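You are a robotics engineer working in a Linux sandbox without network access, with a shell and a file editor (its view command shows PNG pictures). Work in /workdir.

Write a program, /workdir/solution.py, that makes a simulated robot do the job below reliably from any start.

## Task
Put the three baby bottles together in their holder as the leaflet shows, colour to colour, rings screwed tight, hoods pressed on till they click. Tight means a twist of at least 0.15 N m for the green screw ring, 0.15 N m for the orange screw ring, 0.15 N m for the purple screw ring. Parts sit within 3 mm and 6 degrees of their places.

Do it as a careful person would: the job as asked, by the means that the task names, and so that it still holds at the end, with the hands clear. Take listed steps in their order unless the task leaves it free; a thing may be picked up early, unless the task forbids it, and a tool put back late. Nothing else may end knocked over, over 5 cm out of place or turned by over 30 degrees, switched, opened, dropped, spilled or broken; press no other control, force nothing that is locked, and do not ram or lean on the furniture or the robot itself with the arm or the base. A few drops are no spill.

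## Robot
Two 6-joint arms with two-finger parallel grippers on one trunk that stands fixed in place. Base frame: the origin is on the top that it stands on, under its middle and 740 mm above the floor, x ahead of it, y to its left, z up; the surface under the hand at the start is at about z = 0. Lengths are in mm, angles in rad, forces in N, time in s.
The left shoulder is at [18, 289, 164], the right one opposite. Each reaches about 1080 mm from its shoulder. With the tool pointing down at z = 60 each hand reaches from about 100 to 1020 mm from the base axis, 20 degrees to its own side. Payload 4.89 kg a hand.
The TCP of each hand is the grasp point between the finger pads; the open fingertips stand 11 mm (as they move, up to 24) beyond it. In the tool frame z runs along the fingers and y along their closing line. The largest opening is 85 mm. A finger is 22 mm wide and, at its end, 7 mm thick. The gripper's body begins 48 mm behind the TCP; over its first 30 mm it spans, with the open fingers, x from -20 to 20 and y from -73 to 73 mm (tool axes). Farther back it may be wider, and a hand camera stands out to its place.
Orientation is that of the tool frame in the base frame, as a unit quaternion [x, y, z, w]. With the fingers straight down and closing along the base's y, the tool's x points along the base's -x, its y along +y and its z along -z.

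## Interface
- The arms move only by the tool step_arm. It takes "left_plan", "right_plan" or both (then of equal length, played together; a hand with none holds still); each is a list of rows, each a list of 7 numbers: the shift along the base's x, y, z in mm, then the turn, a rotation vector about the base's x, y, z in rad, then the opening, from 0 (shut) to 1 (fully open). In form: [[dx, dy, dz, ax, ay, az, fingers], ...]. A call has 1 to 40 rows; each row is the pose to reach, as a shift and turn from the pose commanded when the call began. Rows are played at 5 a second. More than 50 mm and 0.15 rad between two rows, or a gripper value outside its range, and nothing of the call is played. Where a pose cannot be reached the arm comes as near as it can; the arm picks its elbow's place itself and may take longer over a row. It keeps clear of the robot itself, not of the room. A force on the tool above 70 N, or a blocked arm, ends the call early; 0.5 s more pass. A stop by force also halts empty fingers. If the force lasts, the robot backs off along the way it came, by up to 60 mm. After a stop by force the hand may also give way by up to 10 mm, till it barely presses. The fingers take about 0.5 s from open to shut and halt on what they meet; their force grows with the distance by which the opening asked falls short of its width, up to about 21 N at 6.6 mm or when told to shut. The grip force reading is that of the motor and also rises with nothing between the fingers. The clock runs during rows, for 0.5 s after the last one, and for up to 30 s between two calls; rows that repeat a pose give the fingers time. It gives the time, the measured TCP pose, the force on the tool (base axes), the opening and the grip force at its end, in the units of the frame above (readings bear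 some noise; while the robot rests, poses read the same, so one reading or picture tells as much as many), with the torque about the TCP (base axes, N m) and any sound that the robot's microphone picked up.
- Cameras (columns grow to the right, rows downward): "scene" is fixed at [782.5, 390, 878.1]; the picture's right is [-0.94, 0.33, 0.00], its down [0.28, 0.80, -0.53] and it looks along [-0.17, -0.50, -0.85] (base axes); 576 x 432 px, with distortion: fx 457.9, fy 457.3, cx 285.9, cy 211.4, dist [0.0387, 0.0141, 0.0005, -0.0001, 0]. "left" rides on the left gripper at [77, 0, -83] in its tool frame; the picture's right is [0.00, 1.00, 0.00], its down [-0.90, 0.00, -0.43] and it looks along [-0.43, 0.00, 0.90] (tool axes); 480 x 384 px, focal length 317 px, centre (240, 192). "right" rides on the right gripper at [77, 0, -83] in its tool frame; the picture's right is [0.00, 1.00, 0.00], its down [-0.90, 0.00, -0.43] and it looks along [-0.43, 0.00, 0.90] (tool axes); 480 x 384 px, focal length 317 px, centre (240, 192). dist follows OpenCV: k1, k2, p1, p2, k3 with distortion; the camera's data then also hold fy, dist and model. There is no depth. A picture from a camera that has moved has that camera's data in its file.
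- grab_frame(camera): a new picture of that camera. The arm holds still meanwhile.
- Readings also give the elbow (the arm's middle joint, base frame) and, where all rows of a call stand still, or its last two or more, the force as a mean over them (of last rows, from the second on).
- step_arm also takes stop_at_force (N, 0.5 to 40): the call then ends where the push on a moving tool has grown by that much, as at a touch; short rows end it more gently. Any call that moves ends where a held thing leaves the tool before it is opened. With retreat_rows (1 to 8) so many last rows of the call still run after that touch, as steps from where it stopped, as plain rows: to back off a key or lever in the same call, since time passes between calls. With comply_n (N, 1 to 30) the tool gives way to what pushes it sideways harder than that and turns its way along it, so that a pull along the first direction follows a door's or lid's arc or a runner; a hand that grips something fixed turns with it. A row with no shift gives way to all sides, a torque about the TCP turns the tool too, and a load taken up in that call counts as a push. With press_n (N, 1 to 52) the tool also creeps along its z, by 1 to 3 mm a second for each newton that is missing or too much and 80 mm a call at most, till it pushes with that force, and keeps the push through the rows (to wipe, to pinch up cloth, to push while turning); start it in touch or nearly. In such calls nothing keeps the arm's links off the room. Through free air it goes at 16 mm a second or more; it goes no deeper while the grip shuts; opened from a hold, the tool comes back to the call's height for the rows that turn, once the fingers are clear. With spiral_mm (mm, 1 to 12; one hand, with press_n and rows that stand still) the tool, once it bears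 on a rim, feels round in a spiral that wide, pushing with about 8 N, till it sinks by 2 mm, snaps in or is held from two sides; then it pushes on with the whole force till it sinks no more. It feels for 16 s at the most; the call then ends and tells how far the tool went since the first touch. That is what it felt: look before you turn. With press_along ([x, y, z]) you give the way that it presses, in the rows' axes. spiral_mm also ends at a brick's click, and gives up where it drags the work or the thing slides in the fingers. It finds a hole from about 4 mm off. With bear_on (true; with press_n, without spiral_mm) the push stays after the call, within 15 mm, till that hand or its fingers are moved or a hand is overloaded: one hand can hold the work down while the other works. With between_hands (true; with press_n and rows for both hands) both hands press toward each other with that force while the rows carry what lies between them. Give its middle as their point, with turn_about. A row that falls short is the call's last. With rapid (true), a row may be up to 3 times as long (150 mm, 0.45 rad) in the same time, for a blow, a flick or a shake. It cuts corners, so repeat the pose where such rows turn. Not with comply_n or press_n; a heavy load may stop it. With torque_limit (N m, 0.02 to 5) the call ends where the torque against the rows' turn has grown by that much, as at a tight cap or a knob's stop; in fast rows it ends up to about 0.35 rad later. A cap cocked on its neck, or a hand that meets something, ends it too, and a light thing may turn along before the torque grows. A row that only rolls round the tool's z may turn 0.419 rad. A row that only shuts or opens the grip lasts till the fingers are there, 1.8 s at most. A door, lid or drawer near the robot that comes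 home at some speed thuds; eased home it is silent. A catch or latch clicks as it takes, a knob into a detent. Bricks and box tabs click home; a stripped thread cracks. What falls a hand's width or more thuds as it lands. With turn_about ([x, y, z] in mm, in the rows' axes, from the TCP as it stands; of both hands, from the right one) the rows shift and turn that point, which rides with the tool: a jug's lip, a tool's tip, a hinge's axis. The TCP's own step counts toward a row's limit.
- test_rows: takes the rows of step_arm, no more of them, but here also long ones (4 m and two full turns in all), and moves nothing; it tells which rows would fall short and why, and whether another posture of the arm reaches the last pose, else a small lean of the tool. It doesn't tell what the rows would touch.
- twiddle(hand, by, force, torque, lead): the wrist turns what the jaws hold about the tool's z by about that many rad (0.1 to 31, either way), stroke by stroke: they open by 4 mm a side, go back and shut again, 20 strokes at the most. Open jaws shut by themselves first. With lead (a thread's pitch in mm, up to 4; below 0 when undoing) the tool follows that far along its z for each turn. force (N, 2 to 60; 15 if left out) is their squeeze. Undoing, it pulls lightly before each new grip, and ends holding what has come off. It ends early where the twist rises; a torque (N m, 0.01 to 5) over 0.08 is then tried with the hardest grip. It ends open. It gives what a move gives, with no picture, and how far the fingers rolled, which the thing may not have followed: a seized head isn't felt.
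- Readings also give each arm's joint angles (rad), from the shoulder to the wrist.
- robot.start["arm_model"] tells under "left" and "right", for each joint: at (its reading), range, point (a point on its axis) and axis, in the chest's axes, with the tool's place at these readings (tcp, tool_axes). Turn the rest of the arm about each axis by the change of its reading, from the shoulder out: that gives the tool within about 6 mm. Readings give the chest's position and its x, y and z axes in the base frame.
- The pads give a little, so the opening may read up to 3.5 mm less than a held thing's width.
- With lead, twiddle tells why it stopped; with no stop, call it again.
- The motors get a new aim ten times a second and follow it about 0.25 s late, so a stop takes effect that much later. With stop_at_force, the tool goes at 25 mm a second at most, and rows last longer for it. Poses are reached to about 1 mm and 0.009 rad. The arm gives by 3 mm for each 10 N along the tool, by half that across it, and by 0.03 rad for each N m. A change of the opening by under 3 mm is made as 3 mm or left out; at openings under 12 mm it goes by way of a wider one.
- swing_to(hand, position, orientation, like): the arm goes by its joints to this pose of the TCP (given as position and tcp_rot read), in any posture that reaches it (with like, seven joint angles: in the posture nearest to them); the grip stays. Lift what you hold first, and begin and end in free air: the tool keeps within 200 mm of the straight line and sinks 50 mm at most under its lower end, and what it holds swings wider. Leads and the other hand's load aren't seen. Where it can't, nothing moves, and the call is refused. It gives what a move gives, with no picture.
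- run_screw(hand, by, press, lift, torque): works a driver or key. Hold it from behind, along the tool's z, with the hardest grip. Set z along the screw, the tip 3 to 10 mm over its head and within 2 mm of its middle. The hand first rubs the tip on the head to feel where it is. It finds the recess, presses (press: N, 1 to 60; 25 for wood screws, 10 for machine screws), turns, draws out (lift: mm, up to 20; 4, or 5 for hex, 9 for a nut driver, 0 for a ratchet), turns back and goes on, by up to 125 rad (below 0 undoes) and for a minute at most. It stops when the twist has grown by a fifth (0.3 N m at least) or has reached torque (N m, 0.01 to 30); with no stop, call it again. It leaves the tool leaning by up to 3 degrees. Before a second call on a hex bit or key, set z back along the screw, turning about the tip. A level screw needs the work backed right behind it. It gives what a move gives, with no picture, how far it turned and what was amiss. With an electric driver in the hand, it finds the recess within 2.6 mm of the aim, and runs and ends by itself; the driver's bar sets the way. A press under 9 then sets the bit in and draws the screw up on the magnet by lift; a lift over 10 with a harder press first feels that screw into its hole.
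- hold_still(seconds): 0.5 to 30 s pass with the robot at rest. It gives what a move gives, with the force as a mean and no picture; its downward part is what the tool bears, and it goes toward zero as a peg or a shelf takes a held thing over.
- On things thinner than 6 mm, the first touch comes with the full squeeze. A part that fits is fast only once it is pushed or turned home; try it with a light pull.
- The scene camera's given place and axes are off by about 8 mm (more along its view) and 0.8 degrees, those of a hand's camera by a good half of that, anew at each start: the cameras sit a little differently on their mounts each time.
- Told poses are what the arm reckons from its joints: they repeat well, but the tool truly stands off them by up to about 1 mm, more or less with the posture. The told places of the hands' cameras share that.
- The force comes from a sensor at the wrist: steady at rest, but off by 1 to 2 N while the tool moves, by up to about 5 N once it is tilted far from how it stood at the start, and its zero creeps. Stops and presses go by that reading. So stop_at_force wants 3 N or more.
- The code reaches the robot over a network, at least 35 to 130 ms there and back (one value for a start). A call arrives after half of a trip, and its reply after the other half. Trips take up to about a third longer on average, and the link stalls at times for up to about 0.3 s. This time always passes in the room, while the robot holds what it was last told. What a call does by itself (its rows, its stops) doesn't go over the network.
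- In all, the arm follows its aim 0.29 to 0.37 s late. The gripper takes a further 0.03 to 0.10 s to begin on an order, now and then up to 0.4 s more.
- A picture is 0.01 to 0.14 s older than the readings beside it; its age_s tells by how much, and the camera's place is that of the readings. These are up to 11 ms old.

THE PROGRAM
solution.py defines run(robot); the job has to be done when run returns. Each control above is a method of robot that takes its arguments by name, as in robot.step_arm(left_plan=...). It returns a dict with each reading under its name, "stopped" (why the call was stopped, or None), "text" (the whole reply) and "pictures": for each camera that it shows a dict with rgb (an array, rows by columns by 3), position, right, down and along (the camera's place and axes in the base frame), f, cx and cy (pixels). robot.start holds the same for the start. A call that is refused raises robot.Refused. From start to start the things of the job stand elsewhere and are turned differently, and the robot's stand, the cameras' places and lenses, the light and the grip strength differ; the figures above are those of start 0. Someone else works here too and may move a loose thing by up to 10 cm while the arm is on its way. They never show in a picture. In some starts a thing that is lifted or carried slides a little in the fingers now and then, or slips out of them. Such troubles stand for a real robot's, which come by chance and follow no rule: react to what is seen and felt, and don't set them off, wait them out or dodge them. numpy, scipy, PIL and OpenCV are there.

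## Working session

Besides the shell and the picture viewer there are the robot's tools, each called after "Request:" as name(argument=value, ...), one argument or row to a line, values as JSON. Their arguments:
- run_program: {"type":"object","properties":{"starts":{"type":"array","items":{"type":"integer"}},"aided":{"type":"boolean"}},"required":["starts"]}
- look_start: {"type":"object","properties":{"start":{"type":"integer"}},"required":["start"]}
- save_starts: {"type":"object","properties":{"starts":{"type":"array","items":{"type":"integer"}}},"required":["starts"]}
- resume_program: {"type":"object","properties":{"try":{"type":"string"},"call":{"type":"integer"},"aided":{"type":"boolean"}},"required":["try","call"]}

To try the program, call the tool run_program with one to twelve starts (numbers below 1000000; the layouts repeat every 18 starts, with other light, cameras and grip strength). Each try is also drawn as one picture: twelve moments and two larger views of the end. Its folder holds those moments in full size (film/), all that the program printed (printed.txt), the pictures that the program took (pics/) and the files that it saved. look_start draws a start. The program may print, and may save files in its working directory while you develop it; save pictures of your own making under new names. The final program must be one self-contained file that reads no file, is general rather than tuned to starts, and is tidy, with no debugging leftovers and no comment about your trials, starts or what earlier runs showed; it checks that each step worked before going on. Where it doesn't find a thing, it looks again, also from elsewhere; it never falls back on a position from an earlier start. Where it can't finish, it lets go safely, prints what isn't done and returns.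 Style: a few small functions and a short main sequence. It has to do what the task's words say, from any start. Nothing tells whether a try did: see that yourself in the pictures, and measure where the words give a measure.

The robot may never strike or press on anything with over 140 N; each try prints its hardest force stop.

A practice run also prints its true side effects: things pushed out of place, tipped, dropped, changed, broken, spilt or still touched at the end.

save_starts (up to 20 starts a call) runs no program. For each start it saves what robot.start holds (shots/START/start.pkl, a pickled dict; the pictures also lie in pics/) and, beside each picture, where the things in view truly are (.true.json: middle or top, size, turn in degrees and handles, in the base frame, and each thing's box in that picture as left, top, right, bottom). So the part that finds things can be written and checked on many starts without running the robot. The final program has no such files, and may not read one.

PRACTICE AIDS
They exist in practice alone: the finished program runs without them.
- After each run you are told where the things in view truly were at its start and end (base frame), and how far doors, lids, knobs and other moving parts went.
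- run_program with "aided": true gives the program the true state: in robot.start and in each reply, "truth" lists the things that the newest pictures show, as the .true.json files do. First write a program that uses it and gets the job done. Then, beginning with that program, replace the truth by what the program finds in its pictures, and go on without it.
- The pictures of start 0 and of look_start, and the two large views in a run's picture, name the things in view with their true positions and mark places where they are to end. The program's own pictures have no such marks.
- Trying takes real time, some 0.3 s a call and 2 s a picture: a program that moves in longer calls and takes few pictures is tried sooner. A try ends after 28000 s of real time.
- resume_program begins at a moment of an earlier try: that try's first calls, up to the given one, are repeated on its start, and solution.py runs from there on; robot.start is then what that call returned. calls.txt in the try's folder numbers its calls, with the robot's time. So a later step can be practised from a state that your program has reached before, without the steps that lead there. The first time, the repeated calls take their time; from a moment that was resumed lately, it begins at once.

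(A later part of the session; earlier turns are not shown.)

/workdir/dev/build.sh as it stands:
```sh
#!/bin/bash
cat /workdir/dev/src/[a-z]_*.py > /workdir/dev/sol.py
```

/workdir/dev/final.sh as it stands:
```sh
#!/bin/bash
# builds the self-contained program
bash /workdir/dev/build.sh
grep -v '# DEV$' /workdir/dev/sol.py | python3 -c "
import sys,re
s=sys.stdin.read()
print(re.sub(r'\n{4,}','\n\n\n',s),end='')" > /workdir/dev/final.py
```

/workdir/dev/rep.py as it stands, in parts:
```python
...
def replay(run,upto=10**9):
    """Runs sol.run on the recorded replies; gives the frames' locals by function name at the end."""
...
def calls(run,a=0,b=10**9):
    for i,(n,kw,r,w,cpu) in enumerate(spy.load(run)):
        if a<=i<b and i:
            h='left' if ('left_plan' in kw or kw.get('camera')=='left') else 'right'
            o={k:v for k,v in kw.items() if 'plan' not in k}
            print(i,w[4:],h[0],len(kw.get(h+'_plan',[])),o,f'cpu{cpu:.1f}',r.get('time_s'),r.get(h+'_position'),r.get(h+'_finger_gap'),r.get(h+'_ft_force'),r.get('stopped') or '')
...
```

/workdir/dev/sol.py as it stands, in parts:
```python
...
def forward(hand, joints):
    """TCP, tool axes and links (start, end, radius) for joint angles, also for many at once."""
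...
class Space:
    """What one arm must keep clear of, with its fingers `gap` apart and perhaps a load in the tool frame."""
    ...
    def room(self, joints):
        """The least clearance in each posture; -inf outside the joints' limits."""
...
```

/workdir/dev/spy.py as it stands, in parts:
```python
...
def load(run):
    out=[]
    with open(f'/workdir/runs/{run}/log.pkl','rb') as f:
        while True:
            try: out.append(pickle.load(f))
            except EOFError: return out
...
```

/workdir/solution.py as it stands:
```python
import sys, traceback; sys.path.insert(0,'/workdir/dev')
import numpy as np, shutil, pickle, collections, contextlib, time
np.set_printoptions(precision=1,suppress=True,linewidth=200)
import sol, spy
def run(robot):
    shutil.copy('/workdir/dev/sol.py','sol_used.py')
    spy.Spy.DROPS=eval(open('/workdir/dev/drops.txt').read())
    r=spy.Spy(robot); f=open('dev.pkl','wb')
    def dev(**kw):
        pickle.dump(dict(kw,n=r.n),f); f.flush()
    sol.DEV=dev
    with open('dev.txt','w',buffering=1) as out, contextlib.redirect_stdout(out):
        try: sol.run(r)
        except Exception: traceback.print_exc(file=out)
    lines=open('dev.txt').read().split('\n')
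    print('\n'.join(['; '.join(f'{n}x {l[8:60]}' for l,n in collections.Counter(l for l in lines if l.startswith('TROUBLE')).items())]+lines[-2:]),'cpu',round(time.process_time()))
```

```bash
cd /workdir; cat dev/src/i_job.py; cat dev/spy.py; cat dev/rep.py; cat dev/show.sh; cat dev/ed.py
```

```text
# ---------------------------------------------------------------- choosing a grip

# A plan takes `part` with the tool at (tcp, axes) and brings it to `goal` with the tool turned like `like`.
Plan = collections.namedtuple("Plan", "ease hand part grip tcp axes goal like", defaults=[None] * 7)


def pick_ease(cell, hand, part, grip, tcp, axes, allowance=0.0):
    offsets = 0, -25 * axes[..., 2], -70 * axes[..., 2], LIFT * Z
    return cell.space(hand, grip.opened, [part]).ease(tcp, axes, offsets, (0 if grip.width else TIGHTEST) - allowance)


def next_poses(part, places):
    """Where a part may go next, and the leans to try: into its place or, from its head, onto its side."""
    if part.tilt < np.radians(150):
        return [goal for goal in places if part.colour in (None, goal.colour)], LEANS
    lying = laid(part, 90)
    lying.origin[:2] += (part.middle - lying.middle)[:2]
    return [goal for goal, in turnings([lying], 45)], np.pi - LEANS[3:9]


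def choose(cell, kind, parts):
    """The easiest way to bring one of the parts a step on."""
    best, places, grip = Plan(-np.inf), cell.table.places(kind), GRIPS[kind]

    @functools.cache
    def placing(hand, goal, lean):
        tcp, axes = grip_poses(goal, lean)
        ease = cell.space(hand, grip.opened, cell.table.in_line(goal)).ease(tcp, axes, (0, (ENTRY[kind] + 10) * Z))
        return ease.max(), axes[ease.argmax()]

    for part, hand in itertools.product(parts, cell.hands):
        goals, leans = next_poses(part, places)
        for lean in leans:
            tcp, axes = grip_poses(part, lean)
            ease = pick_ease(cell, hand, part, grip, tcp, axes)
            for goal in goals if ease.max() + ROOMY - 1 > best.ease else ():
                place_ease, like = placing(hand, goal, lean)
                if ease.max() + place_ease > best.ease:
                    best = Plan(ease.max() + place_ease, hand, part, grip, tcp[ease.argmax()], axes[ease.argmax()], goal, like)
    return best


def choose_pinch(cell, part):
    """The easiest way to get hold of a part at all; square to its axis or along it is best."""
    best = Plan(-np.inf)
    for lean, hand, height in itertools.product(LEANS[:9], cell.hands, PINCH_HEIGHTS[part.kind]):
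        for opened in (24, 36, 46, 58, 70, 85) if best.ease < 3 else ():
            tcp, axes = pinch_poses(part, height, lean)
            fits = Space(hand.name, [part], [], opened).tool_room(tcp, axes) > 2.5
            tcp, axes, grip = tcp[fits], axes[fits], GRIPS[part.kind]._replace(opened=opened, width=None)
            skew = np.abs(np.sin(2 * np.arccos(np.clip(axes[..., 1] @ part.axes[:, 2], -1, 1))))
            ease = pick_ease(cell, hand, part, grip, tcp, axes) - 4 * skew
            if ease.max(initial=-np.inf) > best.ease:
                best = Plan(ease.max(), hand, part, grip, tcp[ease.argmax()], axes[ease.argmax()])
    return best


def choose_spot(cell, plan):
    """Gives a pinch its goal: a roomy spot nearby where the part can lie as it does now and has a good grip."""
    part, things, spins = plan.part, cell.table.things(), turn(np.outer(SPINS[::4], Z))
    space = cell.space(plan.hand, plan.grip.opened, [part])
    points = level_grid(210, 30) + [390, 60, part.middle[2]]
    costs = np.linalg.norm(points - part.middle, axis=1) / 20 - clearance(points, things)
    for point in points[np.argsort(costs)[:75:3]]:
        ease = space.ease(point + spins @ (plan.tcp - part.middle), spins @ plan.axes, (0, LIFT * Z))
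        for spin in spins[np.argsort(-ease)[:min(4, np.isfinite(ease).sum())]]:
            spot = displaced([part], part.middle, point - part.middle, spin)[0]
            if clearance(spot.world(spot.shape.skin), things).min() > 10 and choose(cell, part.kind, [spot]).hand:
                return plan._replace(goal=spot, like=spin @ plan.axes)
    return plan


# ---------------------------------------------------------------- fitting a part

NUDGES = [0 * Z, *1.6 * heading(np.radians([90, 270, 0, 180])), *3.0 * heading(np.radians([45, 225, 135, 315]))]
RELEASE = 12.0


def approach(cell, plan):
    """Looks at the part twice on the way to it; gives the planned grip on the part as it was last seen."""
    hand, part = plan.hand, plan.part
    offset, relative, colour = part.local(plan.tcp), part.axes.T @ plan.axes, part.colour

    def renewed(view):
        cell.table.review([view])
        tcp, axes = part.world(offset), part.axes @ relative
        ease = pick_ease(cell, hand, part, plan.grip, tcp[None], axes[None], allowance=2)
        if part not in cell.table.loose or part.colour != colour or ease == -np.inf:
            raise Trouble(f"things at the {part.kind} are not as they were")
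        return tcp, axes

    hand.grip(plan.grip.opened)
    tcp, axes = renewed(cell.inspect(hand, part.middle, plan.axes, 130))
    cell.go(hand, tcp - 70 * axes[:, 2], axes)
    return renewed(hand.look())


def pick(cell, plan):
    hand, part, grip = plan.hand, plan.part, plan.grip
    print("plan", part.kind, plan.goal.colour, hand.name, part.middle, np.degrees([part.tilt, np.arccos(-plan.axes[2, 2])]).round(), "" if grip.width else f"pinch {grip.opened} {plan.goal.middle}", round(plan.ease, 1))  # DEV
    tcp, axes = approach(cell, plan)
    hand.slide(tcp - 55 * axes[:, 2], axes)
    if hand.slide(tcp, axes, 5, stop_at_force=8):
        hand.grip(grip.closed)
    print("  gripped", hand.gap, hand.read("grasp_force"))  # DEV
    if not hand.grips(grip.width or hand.gap):
        hand.grip(grip.opened)
        hand.slide(tcp - 70 * axes[:, 2], axes)
        cell.table.misses[part] += 1
        raise Trouble(f"the fingers did not close on the {part.kind}")
    cell.table.loose.remove(part)
    hand.carry(part)
    hand.slide(hand.tcp + LIFT * Z, stride=15)
    hand.check_load()


def lower(hand, tcp, axes):
    """Lowers the load gently to the pose, or till it meets something; tells how far short it stays."""
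    if hand.tcp[2] < tcp[2] + 15 or hand.slide(tcp + 12 * Z, axes, 5, stop_at_force=6):
        hand.slide(tcp - 1 * Z, axes, 2, stop_at_force=5)
    print("  lowered", hand.tcp - tcp, hand.read("ft_force"), hand.gap)  # DEV
    return hand.tcp[2] - tcp[2]


def let_go(hand, rise):
    hand.grip(hand.gap + RELEASE)
    hand.load = None
    hand.slide(hand.tcp + rise * Z, stride=15)


def set_down(cell, hand, spot, like):
    """Lays the load on the table and looks how it has come to rest."""
    tcp, axes = hand.aim(spot, like)
    cell.go(hand, tcp + LIFT * Z, axes)
    lower(hand, tcp, axes)
    let_go(hand, LIFT)
    cell.table.loose.append(spot)
    cell.table.review(cell.two_views(hand, spot.middle, 150, 1.5))


def place(cell, hand, goal, like):
    """Sets the load on its stack; pushes it over a tight spot and, where it meets a rim, tries a little to each side."""
    table, short = cell.table, ENTRY[goal.kind] - 5
    tcp, axes = hand.aim(goal, like)
    cell.go(hand, tcp + (short + 15) * Z, axes)
    if support([hand.look()], table.holder, [*table.fixed, *table.loose, hand.held]) < 0.3:
        raise Trouble("the holder is not where it was")
    for nudge in NUDGES:
        hand.slide(tcp + nudge + (short + 5) * Z, axes)
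        hand.check_load()
        short = lower(hand, tcp + nudge, axes)
        if SLACK[goal.kind] < short < 11.5:
            hand.press(12)
            short = hand.tcp[2] - tcp[2]
            print("  pushed", hand.tcp - tcp, hand.read("ft_force"), hand.gap)  # DEV
        if short < SLACK[goal.kind]:
            return let_go(hand, ENTRY[goal.kind] + 10)
    hand.slide(tcp + (ENTRY[goal.kind] + 10) * Z, axes, 10)
    raise Trouble(f"the {goal.kind} does not go into its place")


def fit(cell, plan):
    hand, goal = plan.hand, plan.goal
    like = tool_axes(np.arctan2(-plan.like[0, 1], plan.like[1, 1])) if goal.kind == "vent" else plan.like
    goal.origin[:2] = cell.sight(hand, goal.colour, like)[:2]
    pick(cell, plan)
    place(cell, hand, goal, plan.like)
    cell.table.trace = goal.origin
    cell.verify(hand, goal)


def advance(cell, kind):
    """Fits a part of the kind, or first moves one to where it can be gripped for that."""
    table = cell.table
    parts = [t for t in table.loose if t.kind == kind]
    plan = choose(cell, kind, [t for t in parts if table.misses[t] < 2])
    if plan.goal and plan.goal.tilt < 1:
        return fit(cell, plan)
    if not plan.goal and table.misses[parts[0]] < 4:
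        plan = choose_pinch(cell, parts[0])
        plan = choose_spot(cell, plan) if plan.hand else plan
    if not plan.goal:
        table.forget(parts[0])
        raise Trouble(f"there is no hold on a {kind}")
    pick(cell, plan)
    set_down(cell, plan.hand, plan.goal, plan.like)
    raise Trouble(f"a {kind} lies awkwardly")


def free_hands(cell):
    """Puts what a hand still holds back where it came from, or notes where it was lost."""
    for hand in cell.hands:
        if hand.load and hand.squeezing:
            set_down(cell, hand, *hand.source)
        elif hand.load:
            cell.table.trace, hand.load = hand.tcp, None


# ---------------------------------------------------------------- fastening

RING_STEP, RING_SHOULDER, RING_CLEAR, RING_PITCH = 42.0, 16.0, 54.0, 4.0
TIGHT = 0.3


def widest_sweep(cell, tcp, colour):
    """The hand that can turn farthest clockwise about the upright through tcp, its first axes and the angle."""
    best = 0, None
    for hand in sorted(cell.hands, key=lambda h: np.abs(h.joints - h.parked).max() < 0.1):
        joints = np.tile(inverse(hand.name, tcp, tool_axes(0.0)), (59, 1))
        joints[:, 5] = SIDE[hand.name] * np.linspace(2.9, -2.9, 59)
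        if within_limits(joints).all():
            axes = forward(hand.name, joints)[1]
            free = cell.space(hand, RING_CLEAR, cell.table.stack(colour)).room_at(tcp, axes, (-8 * Z, 60 * Z)) > 0
            for start, stop in np.flatnonzero(np.diff(np.r_[0, free, 0])).reshape(-1, 2):
                if stop - start > best[0]:
                    best = stop - start, (hand, axes[start], (stop - start - 1) * 0.1)
    if best[0] < 15:
        raise Trouble("no room for the hand over the bottle")
    return best[1]


def grip_ring(hand, tcp, axes):
    """Shuts the fingers on the ring's narrow upper step, with their tips on the shoulder under it."""
    for _ in range(4):
        hand.slide(tcp, axes, 5, stop_at_force=8)
        hand.grip(0)
        print("  ring grip", hand.tcp - tcp, hand.gap, hand.read("ft_force"))  # DEV
        if hand.grips(RING_STEP, 3):
            return
        tcp = tcp + np.copysign(2, hand.gap - RING_STEP) * Z
        hand.grip(RING_CLEAR)
    raise Trouble("the fingers do not close on the ring")


def stroke(hand, angle, stride, force):
    """Turns the ring clockwise under a push; gives its sinking and whether the twist rose to TIGHT."""
    hand.press(force)
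    height = hand.tcp[2]
    hand.roll(-angle, stride, press_n=force, torque_limit=TIGHT)
    print("  stroke", force, height, hand.tcp, hand.read("moment")[2], hand.read("ft_force"))  # DEV
    return height - hand.tcp[2], "torque" in (hand.readings["stopped"] or "")


def screw(cell, ring):
    """Runs the ring down stroke by stroke, then tightens it under a push that keeps the bottle from turning."""
    above = RING_SHOULDER + fingertip(RING_STEP)
    tcp, seated, down = ring.world(above * Z), SEAT["ring"] + above, False
    hand, first, sweep = widest_sweep(cell, tcp, ring.colour)
    hand.grip(RING_CLEAR)
    tcp[:2] = cell.sight(hand, ring.colour, first)[:2]
    cell.go(hand, tcp + 60 * Z, first)
    start = hand.joints[5]
    for _ in range(int(20 / sweep) + 3):
        grip_ring(hand, tcp, first)
        angle, stride, force = (1.4, 0.04, 50) if down else (sweep, 0.2, 15)
        sunk, taut = stroke(hand, angle, stride, force)
        down = hand.tcp[2] < seated + 2.5 and (taut or sunk < 0.8 * RING_PITCH * angle / (2 * np.pi))
        tight = down and taut and hand.grips(RING_STEP, 3)
        tcp[2] = seated if down else max(tcp[2] - sunk, seated)
        cell.table.stack(ring.colour)[-1].origin[2] = tcp[2] - above
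        hand.grip(RING_CLEAR)
        hand.slide(tcp + (70 if tight else 12) * Z)
        if tight:
            return cell.table.fastened.add(("ring", ring.colour))
        hand.roll(SIDE[hand.name] * (start - hand.joints[5]), 0.4)
    raise Trouble(f"the {ring.colour} ring does not get tight")


def click(cell, hood):
    """Presses the hood home with the shut fingers."""
    tcp = hood.top + fingertip(0) * Z
    hand, first, sweep = widest_sweep(cell, tcp, hood.colour)
    axes = turn(-sweep / 2 * Z) @ first
    hand.grip(0)
    tcp[:2] = cell.sight(hand, hood.colour, axes)[:2]
    cell.go(hand, tcp + 25 * Z, axes)
    hand.slide(tcp - 3 * Z, axes, 3, stop_at_force=5)
    print("  touch", hand.tcp - tcp)  # DEV
    for force in (20, 35, 50):
        hand.press(force)
        print("  click", force, hand.tcp - tcp, hand.read("ft_force"), "heard" in hand.readings["text"])  # DEV
        if "snap" in hand.readings["text"]:
            break
    home = "snap" in hand.readings["text"] or (abs(hand.tcp[2] - tcp[2] + 1) < 2.5 and hand.read("ft_force")[2] > 40)
    hand.slide(tcp + 70 * Z)
    if not home:
        cell.table.holder.remove(hood)
        raise Trouble(f"the {hood.colour} hood does not go home")
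    cell.table.fastened.add(("hood", hood.colour))


# ---------------------------------------------------------------- the job

PATIENCE = 8


def next_step(cell):
    """Does the first thing that is still to be done, in the leaflet's order."""
    table = cell.table
    if not cell.surveyed:
        return cell.survey()
    for part in table.unfastened():
        return (screw if part.kind == "ring" else click)(cell, part)
    if table.missing():
        return cell.look_for_missing()
    return advance(cell, next(kind for kind in STEPS if table.open_colours(kind)))


def DEV(**kw): pass  # DEV


def run(robot):
    cell, troubles = Cell(robot), collections.Counter()
    while cell.table.undone() and max(troubles.values(), default=0) < PATIENCE:
        try:
            free_hands(cell)
            next_step(cell)
        except Trouble as trouble:
            print("TROUBLE", trouble)  # DEV
            troubles[str(trouble)] += 1
    with contextlib.suppress(Trouble):
        free_hands(cell)
        for hand in cell.hands:
            cell.park(hand)
    if cell.table.undone():
        print(f"Stopped, as {troubles.most_common(1)[0][0]}. Not done: {', '.join(cell.table.undone())}.")
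    else:
        print("All three bottles are put together.")
"""Development wrapper: records every call, and replays them offline."""
import pickle, sys, time, traceback, cv2, numpy as np
def pack(r):
    r=dict(r)
    if r.get('pictures'):
        r['pictures']={k:{**p,'rgb':cv2.imencode('.png',p['rgb'])[1]} for k,p in r['pictures'].items()}
    return r
def unpack(r):
    r=dict(r)
    if r.get('pictures'):
        r['pictures']={k:{**p,'rgb':cv2.imdecode(p['rgb'],1)} for k,p in r['pictures'].items()}
    return r
def where():
    return '/'.join(f.name for f in traceback.extract_stack() if f.filename.endswith('sol.py'))
class Spy:
    def __init__(s,robot):
        s.robot=robot; s.start=robot.start; s.Refused=robot.Refused; s.n=0; s.truth=robot.start.get('truth')
        s.f=open('log.pkl','wb'); pickle.dump(('start',{},pack(robot.start),'',0),s.f); s.t=time.process_time()
    DROPS={}
    def drops(s,kw):
        """Stress test: lets a carried part fall now and then."""
        if not s.DROPS: return False
        if not hasattr(type(s),'rng'): type(s).rng=np.random.default_rng(int(abs(s.start['left_position'][0])*10)); type(s).done={}
        w=where(); f=sys._getframe(2); hand=f.f_locals.get('self')
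        if not getattr(hand,'load',None) or not (w.endswith('fit/pick/slide/step') or 'fit/place/go/follow' in w) or f'{hand.name}_plan' not in kw: return False
        k=hand.load.kind; p,most=s.DROPS.get(k,(0,0))
        if s.done.get(k,0)>=most or s.rng.random()>p*(.4 if 'pick' in w else 1): return False
        s.done[k]=s.done.get(k,0)+1; s.gap=hand.gap; return True
    def drop(s,kw):
        key,=[k for k in kw if 'plan' in k]; rows=[list(r) for r in kw[key]]; was=rows[0][6]
        if len(rows)>5: rows=rows[:s.rng.integers(3,len(rows))]
        else: rows=rows+[rows[-1][:3]+list(s.rng.uniform(-.08,.08,3))+[was]]; rows[-1][2]+=15
        for r in rows[-1:]: r[6]=min((s.gap+12)/85,1)
        s.robot.step_arm(**{key:rows}); s.robot.step_arm(**{key:[[0]*6+[rows[-1][6]]]*2}); r=dict(s.robot.step_arm(**{key:[[0]*6+[was]]}))
        r['stopped']='FORCED DROP'; return r
    def __getattr__(s,name):
        def call(**kw):
            cpu=time.process_time()-s.t
            try: r=s.drop(kw) if name=='step_arm' and s.drops(kw) else getattr(s.robot,name)(**kw)
            except s.Refused as e:
                print('REFUSED',name,e,where()); pickle.dump((name,kw,{'refused':str(e)},where(),cpu),s.f); raise
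            s.n+=1
            if r.get('truth'): s.truth=r['truth']
            pickle.dump((name,kw,pack(r),where(),cpu),s.f); s.f.flush()
            t=r.get('text','')
            if r.get('stopped') or 'heard' in t or 'out of reach' in t:
                print(f'  [{s.n}] {where()[4:]}:',(r.get('stopped') or '').split(';')[0][:90],[l for l in t.split('\n') if 'heard' in l or 'out of reach' in l])
            s.t=time.process_time()
            return r
        return call
def load(run):
    out=[]
    with open(f'/workdir/runs/{run}/log.pkl','rb') as f:
        while True:
            try: out.append(pickle.load(f))
            except EOFError: return out
class End(BaseException): pass
class Replay:
    class Refused(Exception): pass
    def __init__(s,run,upto=10**9):
        s.log=load(run); s.start=unpack(s.log[0][2]); s.n=0; s.upto=upto; s.truth=s.start.get('truth')
    def __getattr__(s,name):
        def call(**kw):
            s.n+=1
            if s.n>=len(s.log) or s.n>s.upto or s.log[s.n][0]!=name: raise End(s.n,name)
            r=unpack(s.log[s.n][2])
            if r.get('truth'): s.truth=r['truth']
            return r
        return call
import sys; sys.path.insert(0,'/workdir/dev')
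from data import *
import sol, spy, traceback
def replay(run,upto=10**9):
    """Runs sol.run on the recorded replies; gives the frames' locals by function name at the end."""
    R=spy.Replay(run,upto)
    try: sol.run(R); return R,{}
    except BaseException as e:
        print('ended:',repr(e),'at call',R.n)
        tb=e.__traceback__; L={}
        while tb: L[tb.tb_frame.f_code.co_name]=tb.tb_frame.f_locals; tb=tb.tb_next
        return R,L
def calls(run,a=0,b=10**9):
    for i,(n,kw,r,w,cpu) in enumerate(spy.load(run)):
        if a<=i<b and i:
            h='left' if ('left_plan' in kw or kw.get('camera')=='left') else 'right'
            o={k:v for k,v in kw.items() if 'plan' not in k}
            print(i,w[4:],h[0],len(kw.get(h+'_plan',[])),o,f'cpu{cpu:.1f}',r.get('time_s'),r.get(h+'_position'),r.get(h+'_finger_gap'),r.get(h+'_ft_force'),r.get('stopped') or '')
def all_truth(log,a=0,b=10**9):
    seen={}
    for l in log[a:b]:
        for t in l[2].get('truth',[]): seen[(t['name'],tuple(t['centre']))]=t
    return things_of(seen.values())
def views_of(run,mounts=None,keep=lambda i,w:True):
    """Every picture of a run as a View (with .n, .where, .hand, .truth, .tcp, .axes, .gap, .rgb)."""
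    log=spy.load(run); st=dict(log[0][2]); raw=[]
    for i,(n,kw,r,w,cpu) in enumerate(log[1:],1):
        if n=='grab_frame':
            h=kw['camera']
            if h=='scene': continue
            raw.append((i,w,h,spy.unpack(r)['pictures'][h],np.array(st[h+'_position']),Rotation.from_quat(st[h+'_tcp_rot']).as_matrix(),st[h+'_finger_gap'],r.get('truth'),[l for name in SIDE for l in forward(name,np.delete(st[name+'_joint angles'],2))[2][:4]]+STANDS+[MAST]))
        else: st.update(r)
    wood={h:table_chroma([x[3] for x in raw if x[2]==h][:5]) for h in SIDE}
    mounts=mounts or {h:np.zeros(6) for h in SIDE}; V=[]
    for i,w,h,p,tcp,axes,gap,truth,links in raw:
        if not keep(i,w): continue
        v=View(p,tcp,axes,gap,links,mounts[h],wood[h]); v.n,v.where,v.hand,v.truth,v.tcp,v.axes,v.gap,v.rgb=i,w,h,truth,tcp,axes,gap,p['rgb']; V.append(v)
    return V
def devs(run):
    out=[]
    with open(f'/workdir/runs/{run}/dev.pkl','rb') as f:
        while True:
            try: out.append(pickle.load(f))
            except EOFError: return out
def mounts_of(run):
    import re
    m={}
    for l in open(f'/workdir/runs/{run}/dev.txt'):
        if l.startswith('mount'): m[l.split()[1]]=np.array(re.findall(r'\[(.*?)\]',l)[0].split(),float)
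    return m
def poses(log):
    st={}; out=[]
    for l in log:
        st={**st,**{k:v for k,v in l[2].items() if k not in('pictures','truth','text')}}; out.append(st)
    return out
def pose(st,h): return np.array(st[h+'_position']),Rotation.from_quat(st[h+'_tcp_rot']).as_matrix()
#!/bin/bash
grep -v "holder \[\|  load\|ring grip\|changed by as much\|torque grew\|^mount\|touch\|click\|stroke" /workdir/runs/$1/dev.txt | sed 's/next_step\///; s/advance\///; s/ \+/ /g' | cut -c1-120 | tail -n +16 | grep -v "verify.* 0.[01][0-9]*$"
def sub(f,a,b,n=1):
    import glob
    f,=glob.glob(f'/workdir/dev/src/{f}*.py'); s=open(f).read(); assert s.count(a)==n,(f,a,s.count(a)); open(f,'w').write(s.replace(a,b))
```

```bash
cd /workdir; bash dev/final.sh; cp dev/final.py solution.py; echo '{}' > dev/drops.txt; wc -l solution.py; ls runs | tail -20
```

```text
1388 solution.py
020_start27
021_start0
021_start2
021_start3
021_start4
021_start5
021_start6
021_start7
021_start8
022_start10
022_start11
022_start9
023_start12
023_start13
024_start12
025_start12
026_start14
026_start15
026_start16
026_start17
```

Request:
run_program(
  starts=[36,37],
)

```text
start 36: the program ran to its end; ended at 1026 s after 502 calls; force stops 0; side effects: none; picture: runs/027_start36/film.png
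truly, at the start (base frame, mm): bottle holder middle [511.0, -39.0, 19.0], turned -6.0 degrees; green banded bottle middle [655.0, 236.0, 55.0], turned -91.0 degrees; vent tube middle [664.0, 137.0, 11.0], turned 46.0 degrees; rubber teat middle [664.0, -360.0, 22.0], turned -154.0 degrees; orange banded bottle middle [558.0, -289.0, 55.0], turned -163.0 degrees; vent tube middle [601.0, 102.0, 11.0], turned 47.0 degrees; rubber teat middle [600.0, -395.0, 22.0], turned 178.0 degrees; purple banded bottle middle [648.0, -242.0, 55.0], turned 57.0 degrees; vent tube middle [575.0, 243.0, 11.0], turned -124.0 degrees; rubber teat middle [378.0, 107.0, 22.0], turned -106.0 degrees; green screw ring middle [540.0, 110.0, 11.0], turned -180.0 degrees; green bottle hood middle [495.0, 230.0, 23.0], turned 90.0 degrees; orange screw ring middle [540.0, 170.0, 11.0], turned 90.0 degrees; orange bottle hood middle [475.0, 170.0, 23.0], turned 90.0 degrees; purple screw ring middle [475.0, 110.0, 11.0], turned -180.0 degrees; purple bottle hood middle [435.0, 230.0, 23.0], turned -90.0 degrees
truly, at the end (base frame, mm): bottle holder middle [510.0, -39.0, 19.0], turned -6.0 degrees; green banded bottle middle [428.0, -28.0, 67.0], turned 169.0 degrees; orange banded bottle middle [511.0, -36.0, 67.0], turned -180.0 degrees; purple banded bottle middle [595.0, -45.0, 67.0], turned 49.0 degrees; green screw ring middle [428.0, -28.0, 122.0], turned -112.0 degrees; green bottle hood middle [428.0, -28.0, 150.0], turned 30.0 degrees; orange screw ring middle [511.0, -36.0, 122.0], turned 159.0 degrees; orange bottle hood middle [511.0, -36.0, 150.0], turned 74.0 degrees; purple screw ring middle [595.0, -45.0, 122.0], turned -171.0 degrees; purple bottle hood middle [595.0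, -45.0, 150.0], turned -109.0 degrees
All three bottles are put together.

start 37: the program ran to its end; ended at 1093 s after 547 calls; force stops 0; side effects: none; picture: runs/027_start37/film.png
truly, at the start (base frame, mm): bottle holder middle [499.0, -111.0, 19.0], turned -110.0 degrees; green banded bottle middle [651.0, 253.0, 55.0], turned -178.0 degrees; vent tube middle [670.0, 91.0, 11.0], turned 51.0 degrees; rubber teat middle [669.0, -328.0, 22.0], turned -155.0 degrees; orange banded bottle middle [665.0, -255.0, 55.0], turned 90.0 degrees; vent tube middle [613.0, 137.0, 11.0], turned 141.0 degrees; rubber teat middle [588.0, -328.0, 22.0], turned -167.0 degrees; purple banded bottle middle [666.0, -409.0, 55.0], turned -67.0 degrees; vent tube middle [573.0, 243.0, 11.0], turned -129.0 degrees; rubber teat middle [462.0, 106.0, 22.0], turned 16.0 degrees; green screw ring middle [540.0, 110.0, 11.0], turned -180.0 degrees; green bottle hood middle [495.0, 230.0, 23.0], turned 90.0 degrees; orange screw ring middle [540.0, 170.0, 11.0], turned 90.0 degrees; orange bottle hood middle [475.0, 170.0, 23.0], turned 90.0 degrees; purple screw ring middle [381.0, 117.0, 11.0], turned 121.0 degrees; purple bottle hood middle [435.0, 230.0, 23.0], turned 0.0 degrees
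truly, at the end (base frame, mm): bottle holder middle [499.0, -109.0, 19.0], turned -110.0 degrees; green banded bottle middle [531.0, -31.0, 67.0], turned 64.0 degrees; orange banded bottle middle [503.0, -111.0, 67.0], turned 42.0 degrees; purple banded bottle middle [475.0, -190.0, 67.0], turned -30.0 degrees; green screw ring middle [531.0, -31.0, 122.0], turned -106.0 degrees; green bottle hood middle [531.0, -31.0, 150.0], turned 70.0 degrees; orange screw ring middle [503.0, -111.0, 122.0], turned 123.0 degrees; orange bottle hood middle [503.0, -111.0, 150.0], turned 50.0 degrees; purple screw ring middle [475.0, -190.0, 122.0], turned -167.0 degrees; purple bottle hood middle [475.0, -190.0, 150.0], turned -34.0 degrees
All three bottles are put together.
```

```bash
cd /workdir; ls runs/027_start36; cat runs/027_start36/printed.txt; tail -5 runs/027_start36/calls.txt; bash dev/show.sh 026_start15 | tail -70
```

```text
calls.txt
film
film.png
pics
printed.txt
solution.py
All three bottles are put together.
498 1015.4 s step_arm
499 1018.5 s step_arm
500 1020.5 s step_arm
501 1021.9 s step_arm
502 1025.9 s step_arm
 gripped 37.1 35.4
 lowered [-0.1 0.2 -0.7] [-0.1 1.7 -1.5] 37.1
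 verify vent [0.7 0.4 1.8] 2.7 0.88 0.97
plan vent green left [671.3 144.5 11.8] [79. 34.] 8.3
 gripped 36.0 36.3
 [179] fit/place/go/follow/step: FORCED DROP []
TROUBLE FORCED DROP
look [661.2 106.2 0. ] [('vent', None)]
 found vent None [684.1 125.6 37. ] 180.0 0.82
plan vent None left [684.1 125.6 37. ] [180. 30.] 7.7
 gripped 30.2 35.0
TROUBLE the fingers did not close on the vent
plan vent None left [685.3 125.7 37. ] [180. 30.] 7.7
 gripped 30.2 36.4
TROUBLE the fingers did not close on the vent
plan vent None left [687.7 124.4 37. ] [180. 0.] pinch 24 [600. 270. 37.] 5.2
 gripped 9.7 36.0
 lowered [-0.1 0.3 0. ] [ 0.4 -0.1 0.5] 9.7
TROUBLE a vent lies awkwardly
plan vent None left [598.8 269.1 37. ] [180. 30.] 8.4
 gripped 35.3 35.1
 [241] set_down/lower/slide/step: stopped in row 6 (left hand): the held thing left the tool []
 lowered [ 0.1 -0.3 2.3] [-0.4 -0.3 3.6] 9.4
TROUBLE a vent lies awkwardly
plan vent green left [580. 266.2 11.8] [79. 19.] 8.0
 gripped 36.0 35.7
 lowered [ 0.1 -0.1 -0.3] [-1.1 -1.2 -0.8] 36.0
 verify vent [ 1.3 -0.4 2.3] 2.3 0.88 0.97
plan teat purple right [ 547.5 -352.3 22. ] [0. 0.] 11.3
 gripped 23.8 4.3
 [285] fit/place/go/follow/step: FORCED DROP []
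TROUBLE FORCED DROP
look [ 510.8 -148.9 0. ] [('teat', None)]
 found teat None [ 511.5 -151.3 11.5] 110.0 0.41
plan teat purple left [400.7 168.5 22. ] [0. 0.] 11.2
 [313] fit/pick/grip/step: stopped in row 1 (left hand): the held thing left the tool []
 gripped 24.1 4.8
 [315] fit/place/go/follow/step: FORCED DROP []
TROUBLE FORCED DROP
look [446.9 52.8 0. ] [('teat', None)]
 found teat None [512.2 68.3 11.5] 110.0 0.66
plan teat purple right [ 659.1 -338.2 22. ] [0. 0.] 11.1
 [346] fit/pick/grip/step: stopped in row 1 (right hand): the held thing left the tool []
 gripped 23.8 5.8
 lowered [-0. -0.6 -0.5] [-0.1 0.3 1.7] 23.8
 verify teat [-0.2 0.3 1.4] 2.0 0.74 0.91
plan teat orange right [ 511.5 -151.3 11.5] [110. 51.] -0.0
TROUBLE things at the teat are not as they were
plan teat None right [ 511.5 -146.4 11.5] [110. 30.] pinch 85 [600. 270. 11.5] 3.0
 [372] pick/grip/step: stopped in row 1 (right hand): the held thing left the tool []
 gripped 25.2 0.9
TROUBLE the fingers did not close on the teat
plan teat None right [ 512. -139.9 11.5] [110. 45.] pinch 85 [600. 270. 11.5] 1.3
 [382] pick/grip/step: stopped in row 1 (right hand): the held thing left the tool []
 gripped 24.5 7.8
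 [383] pick/slide/step: stopped in row 5 (right hand): the held thing left the tool []
 lowered [0.4 0.4 9.9] [1.8 2.8 1. ] 23.0
TROUBLE a teat lies awkwardly
plan teat orange left [598.7 278.8 11.5] [110. 35.] 6.3
 [408] fit/pick/grip/step: stopped in row 1 (left hand): the held thing left the tool []
 gripped 23.8 8.7
TROUBLE no free way for the left arm
TROUBLE no free way for the left arm
TROUBLE no free way for the left arm
TROUBLE no free way for the left arm
TROUBLE no free way for the left arm
TROUBLE no free way for the left arm
TROUBLE no free way for the left arm
TROUBLE no free way for the left arm
Stopped, as no free way for the left arm. Not done: fit the green teat, fit the orange teat, fit the green ring, fit the
```

View /workdir/runs/027_start36/film.png

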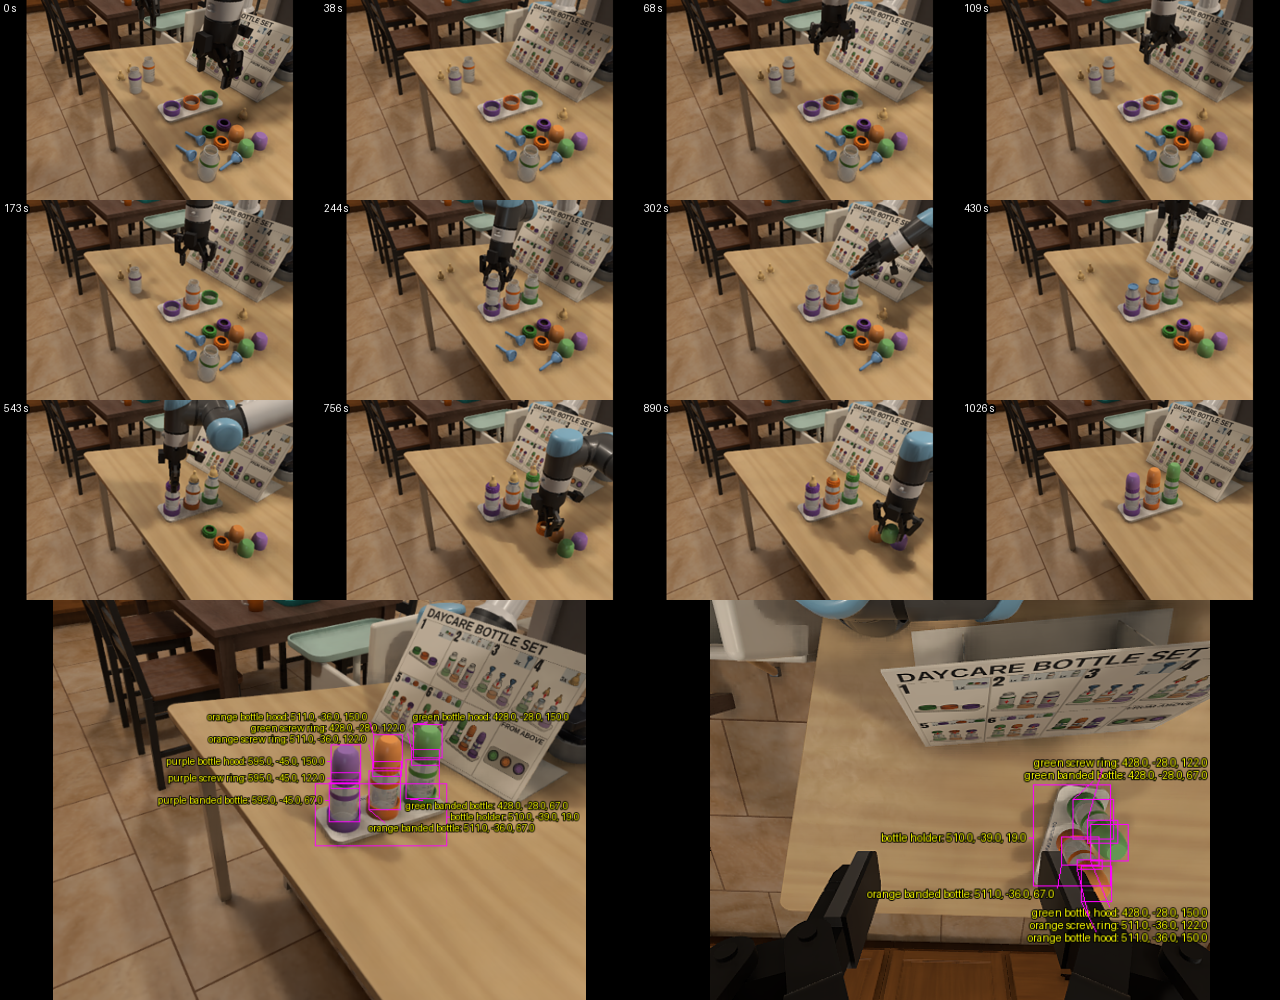

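```bash
cd /workdir; diff dev/sol.py runs/026_start15/sol_used.py && echo same; cat > tmp/r15.py <<'EOF'
import sys; sys.path.insert(0,'/workdir/dev')
from rep import *
import io, contextlib, pickle
np.set_printoptions(precision=2,suppress=True,linewidth=200)
calls('026_start15',400)
keep={}
orig=sol.Space.route
def route(self,start,goal):
    try: return orig(self,start,goal)
    except sol.Trouble:
        keep.setdefault('f',[]).append((self,start,goal)); raise
sol.Space.route=route
with contextlib.redirect_stdout(io.StringIO()):
    R,L=replay('026_start15')
print(R.n,len(keep.get('f',[])))
for sp,s,g in keep['f'][:2]:
    print(s,g,sp.room(np.array([s,g])),sol.forward('left',s)[0],sol.forward('left',g)[0])
pickle.dump(keep,open('/workdir/tmp/r15.pkl','wb'))
EOF
time python3 tmp/r15.py
```

```text
same
400 next_step/advance/fit/pick/approach/inspect/go/follow/step l 10 {} cpu0.0 800.5 [516.0, 259.1, 110.3] 42.5 [0.4, 0.7, -0.3] 
401 next_step/advance/fit/pick/approach/inspect/look/picture l 0 {'camera': 'left'} cpu0.0 None None None None 
402 next_step/advance/fit/pick/approach/go/follow/step l 17 {} cpu0.3 804.9 [530.1, 270.2, 101.7] 42.5 [0.3, 1.0, -0.3] 
403 next_step/advance/fit/pick/approach/go/follow/step l 17 {} cpu0.0 809.0 [542.6, 280.4, 93.3] 42.5 [0.2, 1.0, -0.4] 
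404 next_step/advance/fit/pick/approach/go/follow/step l 16 {} cpu0.0 812.9 [555.7, 290.6, 85.6] 42.5 [0.0, 0.5, -0.5] 
405 next_step/advance/fit/pick/approach/look/picture l 0 {'camera': 'left'} cpu0.0 None None None None 
406 next_step/advance/fit/pick/slide/step l 1 {} cpu0.1 813.9 [563.6, 288.2, 72.8] 42.5 [-0.5, 0.8, -1.1] 
407 next_step/advance/fit/pick/slide/step l 11 {'stop_at_force': 8} cpu0.0 816.8 [595.7, 284.3, 28.3] 42.5 [0.0, 1.0, -0.8] 
408 next_step/advance/fit/pick/grip/step l 1 {} cpu0.0 818.4 [595.7, 284.3, 28.5] 23.8 [-0.2, 1.0, -0.8] stopped in row 1 (left hand): the held thing left the tool; the commanded pose is now the measured one
409 next_step/advance/fit/pick/slide/step l 5 {} cpu0.0 820.1 [595.5, 284.1, 93.8] 22.7 [0.1, 1.2, -1.3] 
409 9
[-0.04  0.27  2.35  3.22  1.48  3.  ] [ 0.26  0.71  1.89  3.54  0.46 -0.56] [ -inf 22.09] [595.5 284.1  93.8] [577.53 -77.68 170.7 ]
[-0.04  0.27  2.35  3.22  1.48  3.  ] [-0.04  0.27  2.34  3.22  1.48  3.  ] [-inf -inf] [595.5 284.1  93.8] [595.68 284.15  93.5 ]
real	2m26.428s
user	2m25.618s
sys	0m0.340s
```

```bash
cd /workdir; python3 - <<'EOF'
import sys; sys.path.insert(0,'/workdir/dev')
import spy
l=spy.load('026_start15')[0][2]
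for h in ('left','right'):
    m=l['arm_model'][h]
    print(m.keys() if hasattr(m,'keys') else type(m))
    js=m['joints'] if 'joints' in m else m
    for j in js: print(h,j)
EOF
bash dev/show.sh 026_start14 | tail -75
```

```text
dict_keys(['at', 'range', 'point', 'axis', 'slides', 'tcp', 'tool_axes'])
left at
left range
left point
left axis
left slides
left tcp
left tool_axes
dict_keys(['at', 'range', 'point', 'axis', 'slides', 'tcp', 'tool_axes'])
right at
right range
right point
right axis
right slides
right tcp
right tool_axes
look [477. 117.9 0. ] [('hood', 'green')]
look [380. 130. 0.] [('hood', 'green')]
look [610. 130. 0.] [('hood', 'green')]
look [ 380. -130. 0.] [('hood', 'green')]
look [ 610. -130. 0.] [('hood', 'green')]
look [380. 390. 0.] [('hood', 'green')]
look [610. 390. 0.] [('hood', 'green')]
look [150. 130. 0.] [('hood', 'green')]
look [ 150. -130. 0.] [('hood', 'green')]
look [150. 390. 0.] [('hood', 'green')]
look [ 380. -390. 0.] [('hood', 'green')]
look [ 610. -390. 0.] [('hood', 'green')]
look [ 150. -390. 0.] [('hood', 'green')]
TROUBLE a hood is nowhere to be seen
 verify hood [ 2.6 2.9 -6.9] 6.0 0.6 0.25
look [477. 117.9 0. ] [('hood', 'green')]
look [380. 130. 0.] [('hood', 'green')]
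look [610. 130. 0.] [('hood', 'green')]
look [ 380. -130. 0.] [('hood', 'green')]
look [ 610. -130. 0.] [('hood', 'green')]
look [380. 390. 0.] [('hood', 'green')]
look [610. 390. 0.] [('hood', 'green')]
look [150. 130. 0.] [('hood', 'green')]
look [ 150. -130. 0.] [('hood', 'green')]
look [150. 390. 0.] [('hood', 'green')]
look [ 380. -390. 0.] [('hood', 'green')]
look [ 610. -390. 0.] [('hood', 'green')]
look [ 150. -390. 0.] [('hood', 'green')]
TROUBLE a hood is nowhere to be seen
 verify hood [ 0.7 3.4 -16.2] 9.0 0.7 0.29
look [477. 117.9 0. ] [('hood', 'green')]
look [380. 130. 0.] [('hood', 'green')]
look [610. 130. 0.] [('hood', 'green')]
look [ 380. -130. 0.] [('hood', 'green')]
look [ 610. -130. 0.] [('hood', 'green')]
look [380. 390. 0.] [('hood', 'green')]
look [610. 390. 0.] [('hood', 'green')]
look [150. 130. 0.] [('hood', 'green')]
look [ 150. -130. 0.] [('hood', 'green')]
look [150. 390. 0.] [('hood', 'green')]
look [ 380. -390. 0.] [('hood', 'green')]
look [ 610. -390. 0.] [('hood', 'green')]
look [ 150. -390. 0.] [('hood', 'green')]
TROUBLE a hood is nowhere to be seen
 verify hood [ 1.2 3.2 -13.6] 7.1 0.71 0.29
look [477. 117.9 0. ] [('hood', 'green')]
look [380. 130. 0.] [('hood', 'green')]
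look [610. 130. 0.] [('hood', 'green')]
look [ 380. -130. 0.] [('hood', 'green')]
look [ 610. -130. 0.] [('hood', 'green')]
look [380. 390. 0.] [('hood', 'green')]
look [610. 390. 0.] [('hood', 'green')]
look [150. 130. 0.] [('hood', 'green')]
look [ 150. -130. 0.] [('hood', 'green')]
look [150. 390. 0.] [('hood', 'green')]
look [ 380. -390. 0.] [('hood', 'green')]
look [ 610. -390. 0.] [('hood', 'green')]
look [ 150. -390. 0.] [('hood', 'green')]
TROUBLE a hood is nowhere to be seen
 verify hood [ 1. 3.4 -14.6] 8.6 0.71 0.29
look [477. 117.9 0. ] [('hood', 'green')]
look [380. 130. 0.] [('hood', 'green')]
look [610. 130. 0.] [('hood', 'green')]
look [ 380. -130. 0.] [('hood', 'green')]
look [ 610. -130. 0.] [('hood', 'green')]
look [380. 390. 0.] [('hood', 'green')]
look [610. 390. 0.] [('hood', 'green')]
look [150. 130. 0.] [('hood', 'green')]
look [ 150. -130. 0.] [('hood', 'green')]
look [150. 390. 0.] [('hood', 'green')]
look [ 380. -390. 0.] [('hood', 'green')]
look [ 610. -390. 0.] [('hood', 'green')]
look [ 150. -390. 0.] [('hood', 'green')]
TROUBLE a hood is nowhere to be seen
Stopped, as a hood is nowhere to be seen. Not done: fit the green hood, fit the orange hood, fit the purple hood.
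```

```bash
cd /workdir; python3 - <<'EOF'
import sys; sys.path.insert(0,'/workdir/dev')
import spy
l=spy.load('026_start15')[0][2]
for h in ('left','right'):
    print(l['arm_model'][h]['range'])
EOF
bash dev/show.sh 026_start14 | grep -v "^look" | head -120
```

```text
[[-2.96706, 2.96706], [-1.65806, 1.95477], [0.0, 0.0], [0.03491, 2.86234], [-1.15192, 4.76475], [-2.96706, 2.96706], [-3.05433, 3.05433]]
[[-2.96706, 2.96706], [-1.65806, 1.95477], [0.0, 0.0], [0.03491, 2.86234], [-1.15192, 4.76475], [-2.96706, 2.96706], [-3.05433, 3.05433]]
plan bottle orange right [ 574.1 -437.5 55. ] [0. 0.] 11.3
 gripped 53.6 36.5
 lowered [0.4 0.1 0.3] [-1. -0.4 3.3] 53.6
 verify bottle [ 0.1 -0.2 1.6] 0.4 0.69 0.96
plan bottle purple right [ 624.3 -261.4 55. ] [0. 0.] 10.9
 gripped 53.2 36.5
 lowered [ 0.2 0.1 -0.2] [0.8 0.1 2.8] 53.2
 verify bottle [0.5 0.7 1.3] 0.5 0.74 0.82
plan bottle green left [671.2 236.7 55. ] [0. 0.] 10.7
 gripped 54.0 36.6
 lowered [ 0.4 -0.7 0.1] [0. 0.7 3.2] 54.0
 verify bottle [ 0.3 -0.1 2. ] 0.2 0.76 0.9
plan vent green left [609.8 60.8 11.8] [79. 34.] 8.6
 gripped 36.0 36.3
 [133] fit/place/go/follow/step: FORCED DROP []
TROUBLE FORCED DROP
 found vent None [385.8 -21.5 11.8] 79.0 0.82
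plan vent green left [667.8 136.2 11.8] [79. 34.] 8.6
 gripped 36.0 36.5
 lowered [ 0.4 0.2 -0.9] [ 0.4 -1.3 -2.4] 36.0
 verify vent [2.1 0. 1.3] 3.2 0.88 0.98
plan vent orange left [582.6 241.2 11.8] [79. 4.] 7.4
 gripped 36.0 36.9
 lowered [ 0.4 -0. -1.4] [ 0. 0.9 -1.4] 36.0
 verify vent [1.8 2.2 1.8] 3.4 0.88 0.98
plan vent None left [385.8 -21.5 11.8] [79. 30.] pinch 85 [270. 150. 11.8] 3.2
 gripped 23.6 36.4
TROUBLE the vent has slipped
 lowered [ 1.2 0.2 -0.6] [0.2 1.5 2.5] 5.6
 gone vent None [386.1 -21.9 11.8] 0.2
 found vent None [387.3 -94.9 11.8] 79.0 0.68
plan vent purple right [387.3 -94.9 11.8] [79. 24.] -0.2
 gripped 37.2 36.9
 lowered [-0.4 0.4 -1.2] [ 0.3 -1.4 0.9] 37.2
 verify vent [0.6 1. 2.7] 3.8 0.87 0.97
plan teat green right [ 575.4 -360.9 22. ] [0. 0.] 11.5
 gripped 23.6 4.1
 lowered [ 0.1 0.2 -0.3] [-1. -1.1 1.9] 23.6
 verify teat [0.1 0.1 0.8] 0.8 0.7 0.92
plan teat orange right [ 654.9 -361. 22. ] [0. 0.] 11.1
 gripped 23.6 4.5
 [272] fit/place/go/follow/step: FORCED DROP []
TROUBLE FORCED DROP
 found teat None [ 547.8 -160.3 22. ] 0.0 0.41
plan teat orange left [377.4 102.1 22. ] [0. 0.] 11.1
 gripped 23.2 4.0
 [299] fit/place/go/follow/step: FORCED DROP []
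TROUBLE FORCED DROP
 found teat None [379.1 101.3 11.5] 110.0 0.65
plan teat orange left [379.1 101.3 11.5] [110. 38.] -1.2
 gripped 42.0 0.1
TROUBLE the fingers did not close on the teat
plan teat orange left [379.9 100.7 11.5] [110. 38.] -1.2
 gripped 42.0 0.1
TROUBLE the fingers did not close on the teat
plan teat None right [ 547.8 -160.3 22. ] [ 0. 30.] pinch 85 [270. 150. 22.] 4.9
 gripped 26.8 19.0
 lowered [ 0. -0.6 -0.6] [-0.1 -0.5 0.7] 26.4
TROUBLE a teat lies awkwardly
plan teat orange left [269.8 150.2 22. ] [0. 0.] 11.3
 gripped 23.6 3.5
 lowered [ 0.9 0.5 -0.4] [-0.1 0.2 2.1] 23.6
 verify teat [ 1.4 -0.6 -1.4] 2.7 0.6 0.93
plan teat None left [380.1 100. 11.5] [110. 0.] pinch 46 [300. 180. 11.5] 5.7
 gripped 26.4 15.9
 lowered [ 0.3 -0.5 -0. ] [ 0.3 -0.3 1.9] 26.4
TROUBLE a teat lies awkwardly
plan teat purple left [299.6 180. 11.5] [110. 36.] 3.2
 gripped 23.6 4.2
 lowered [ 0. 0.6 -1.1] [ 0.2 1.4 -1.5] 23.6
 verify teat [ 1.7 -0.1 1.5] 2.5 0.61 0.91
plan ring green right [541.9 109. 11. ] [0. 0.] 10.9
 gripped 47.2 36.7
 [434] fit/place/go/follow/step: FORCED DROP []
TROUBLE FORCED DROP
 found ring green [502.1 -23.6 11. ] 0.0 0.87
plan ring green right [502.1 -23.6 11. ] [0. 0.] 11.1
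 gripped 48.0 36.4
 [458] fit/place/go/follow/step: FORCED DROP []
TROUBLE FORCED DROP
 found ring green [472.4 -34.8 11. ] 0.0 0.85
plan ring green right [472.4 -34.8 11. ] [0. 0.] 11.2
 gripped 47.6 36.3
 [480] fit/place/go/follow/step: FORCED DROP []
TROUBLE FORCED DROP
 found ring green [477.7 -27.2 11. ] 0.0 0.86
plan ring green right [477.7 -27.2 11. ] [0. 0.] 11.2
 gripped 48.8 36.9
 lowered [-0.6 -0.3 -0.2] [-1.5 -0.4 2.9] 48.8
 verify ring [-1.5 -0.5 1.1] 1.7 0.87 0.97
plan ring orange left [540.4 171.9 11. ] [0. 0.] 10.8
 gripped 47.6 36.6
 lowered [0.2 0. 7.9] [-0.2 -0.4 -0.1] 47.6
 pushed [-0.5 -0.6 -0.4] [-2.3 0.9 11.8] 47.6
 verify ring [-1.1 -0. 0.8] 0.7 0.89 0.89
plan ring purple right [461.6 89.7 11. ] [0. 0.] 10.8
 gripped 48.8 36.8
 lowered [0.2 0.6 4.3] [-0.8 -0.2 0.9] 48.8
 pushed [0.9 0.2 0. ] [-2.3 0.3 9.3] 48.8
 verify ring [-2.3 -0.5 1.3] 0.6 0.88 0.97
plan hood green left [495.8 229.9 23. ] [0. 0.] 11.1
 gripped 46.4 11.1
 [659] fit/place/go/follow/step: FORCED DROP []
TROUBLE FORCED DROP
 verify hood [-1. 3.3 -6.4] 4.8 0.52 0.23
TROUBLE a hood is nowhere to be seen
 verify hood [ 1.7 3.6 -11.8] 7.1 0.67 0.28
TROUBLE a hood is nowhere to be seen
 verify hood [ 2.2 3.1 -7.2] 5.8 0.6 0.24
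TROUBLE a hood is nowhere to be seen
 verify hood [ 2.5 3.3 -8. ] 6.9 0.61 0.26
TROUBLE a hood is nowhere to be seen
 verify hood [ 2.6 2.9 -6.9] 6.0 0.6 0.25
TROUBLE a hood is nowhere to be seen
 verify hood [ 0.7 3.4 -16.2] 9.0 0.7 0.29
TROUBLE a hood is nowhere to be seen
 verify hood [ 1.2 3.2 -13.6] 7.1 0.71 0.29
TROUBLE a hood is nowhere to be seen
 verify hood [ 1. 3.4 -14.6] 8.6 0.71 0.29
TROUBLE a hood is nowhere to be seen
```

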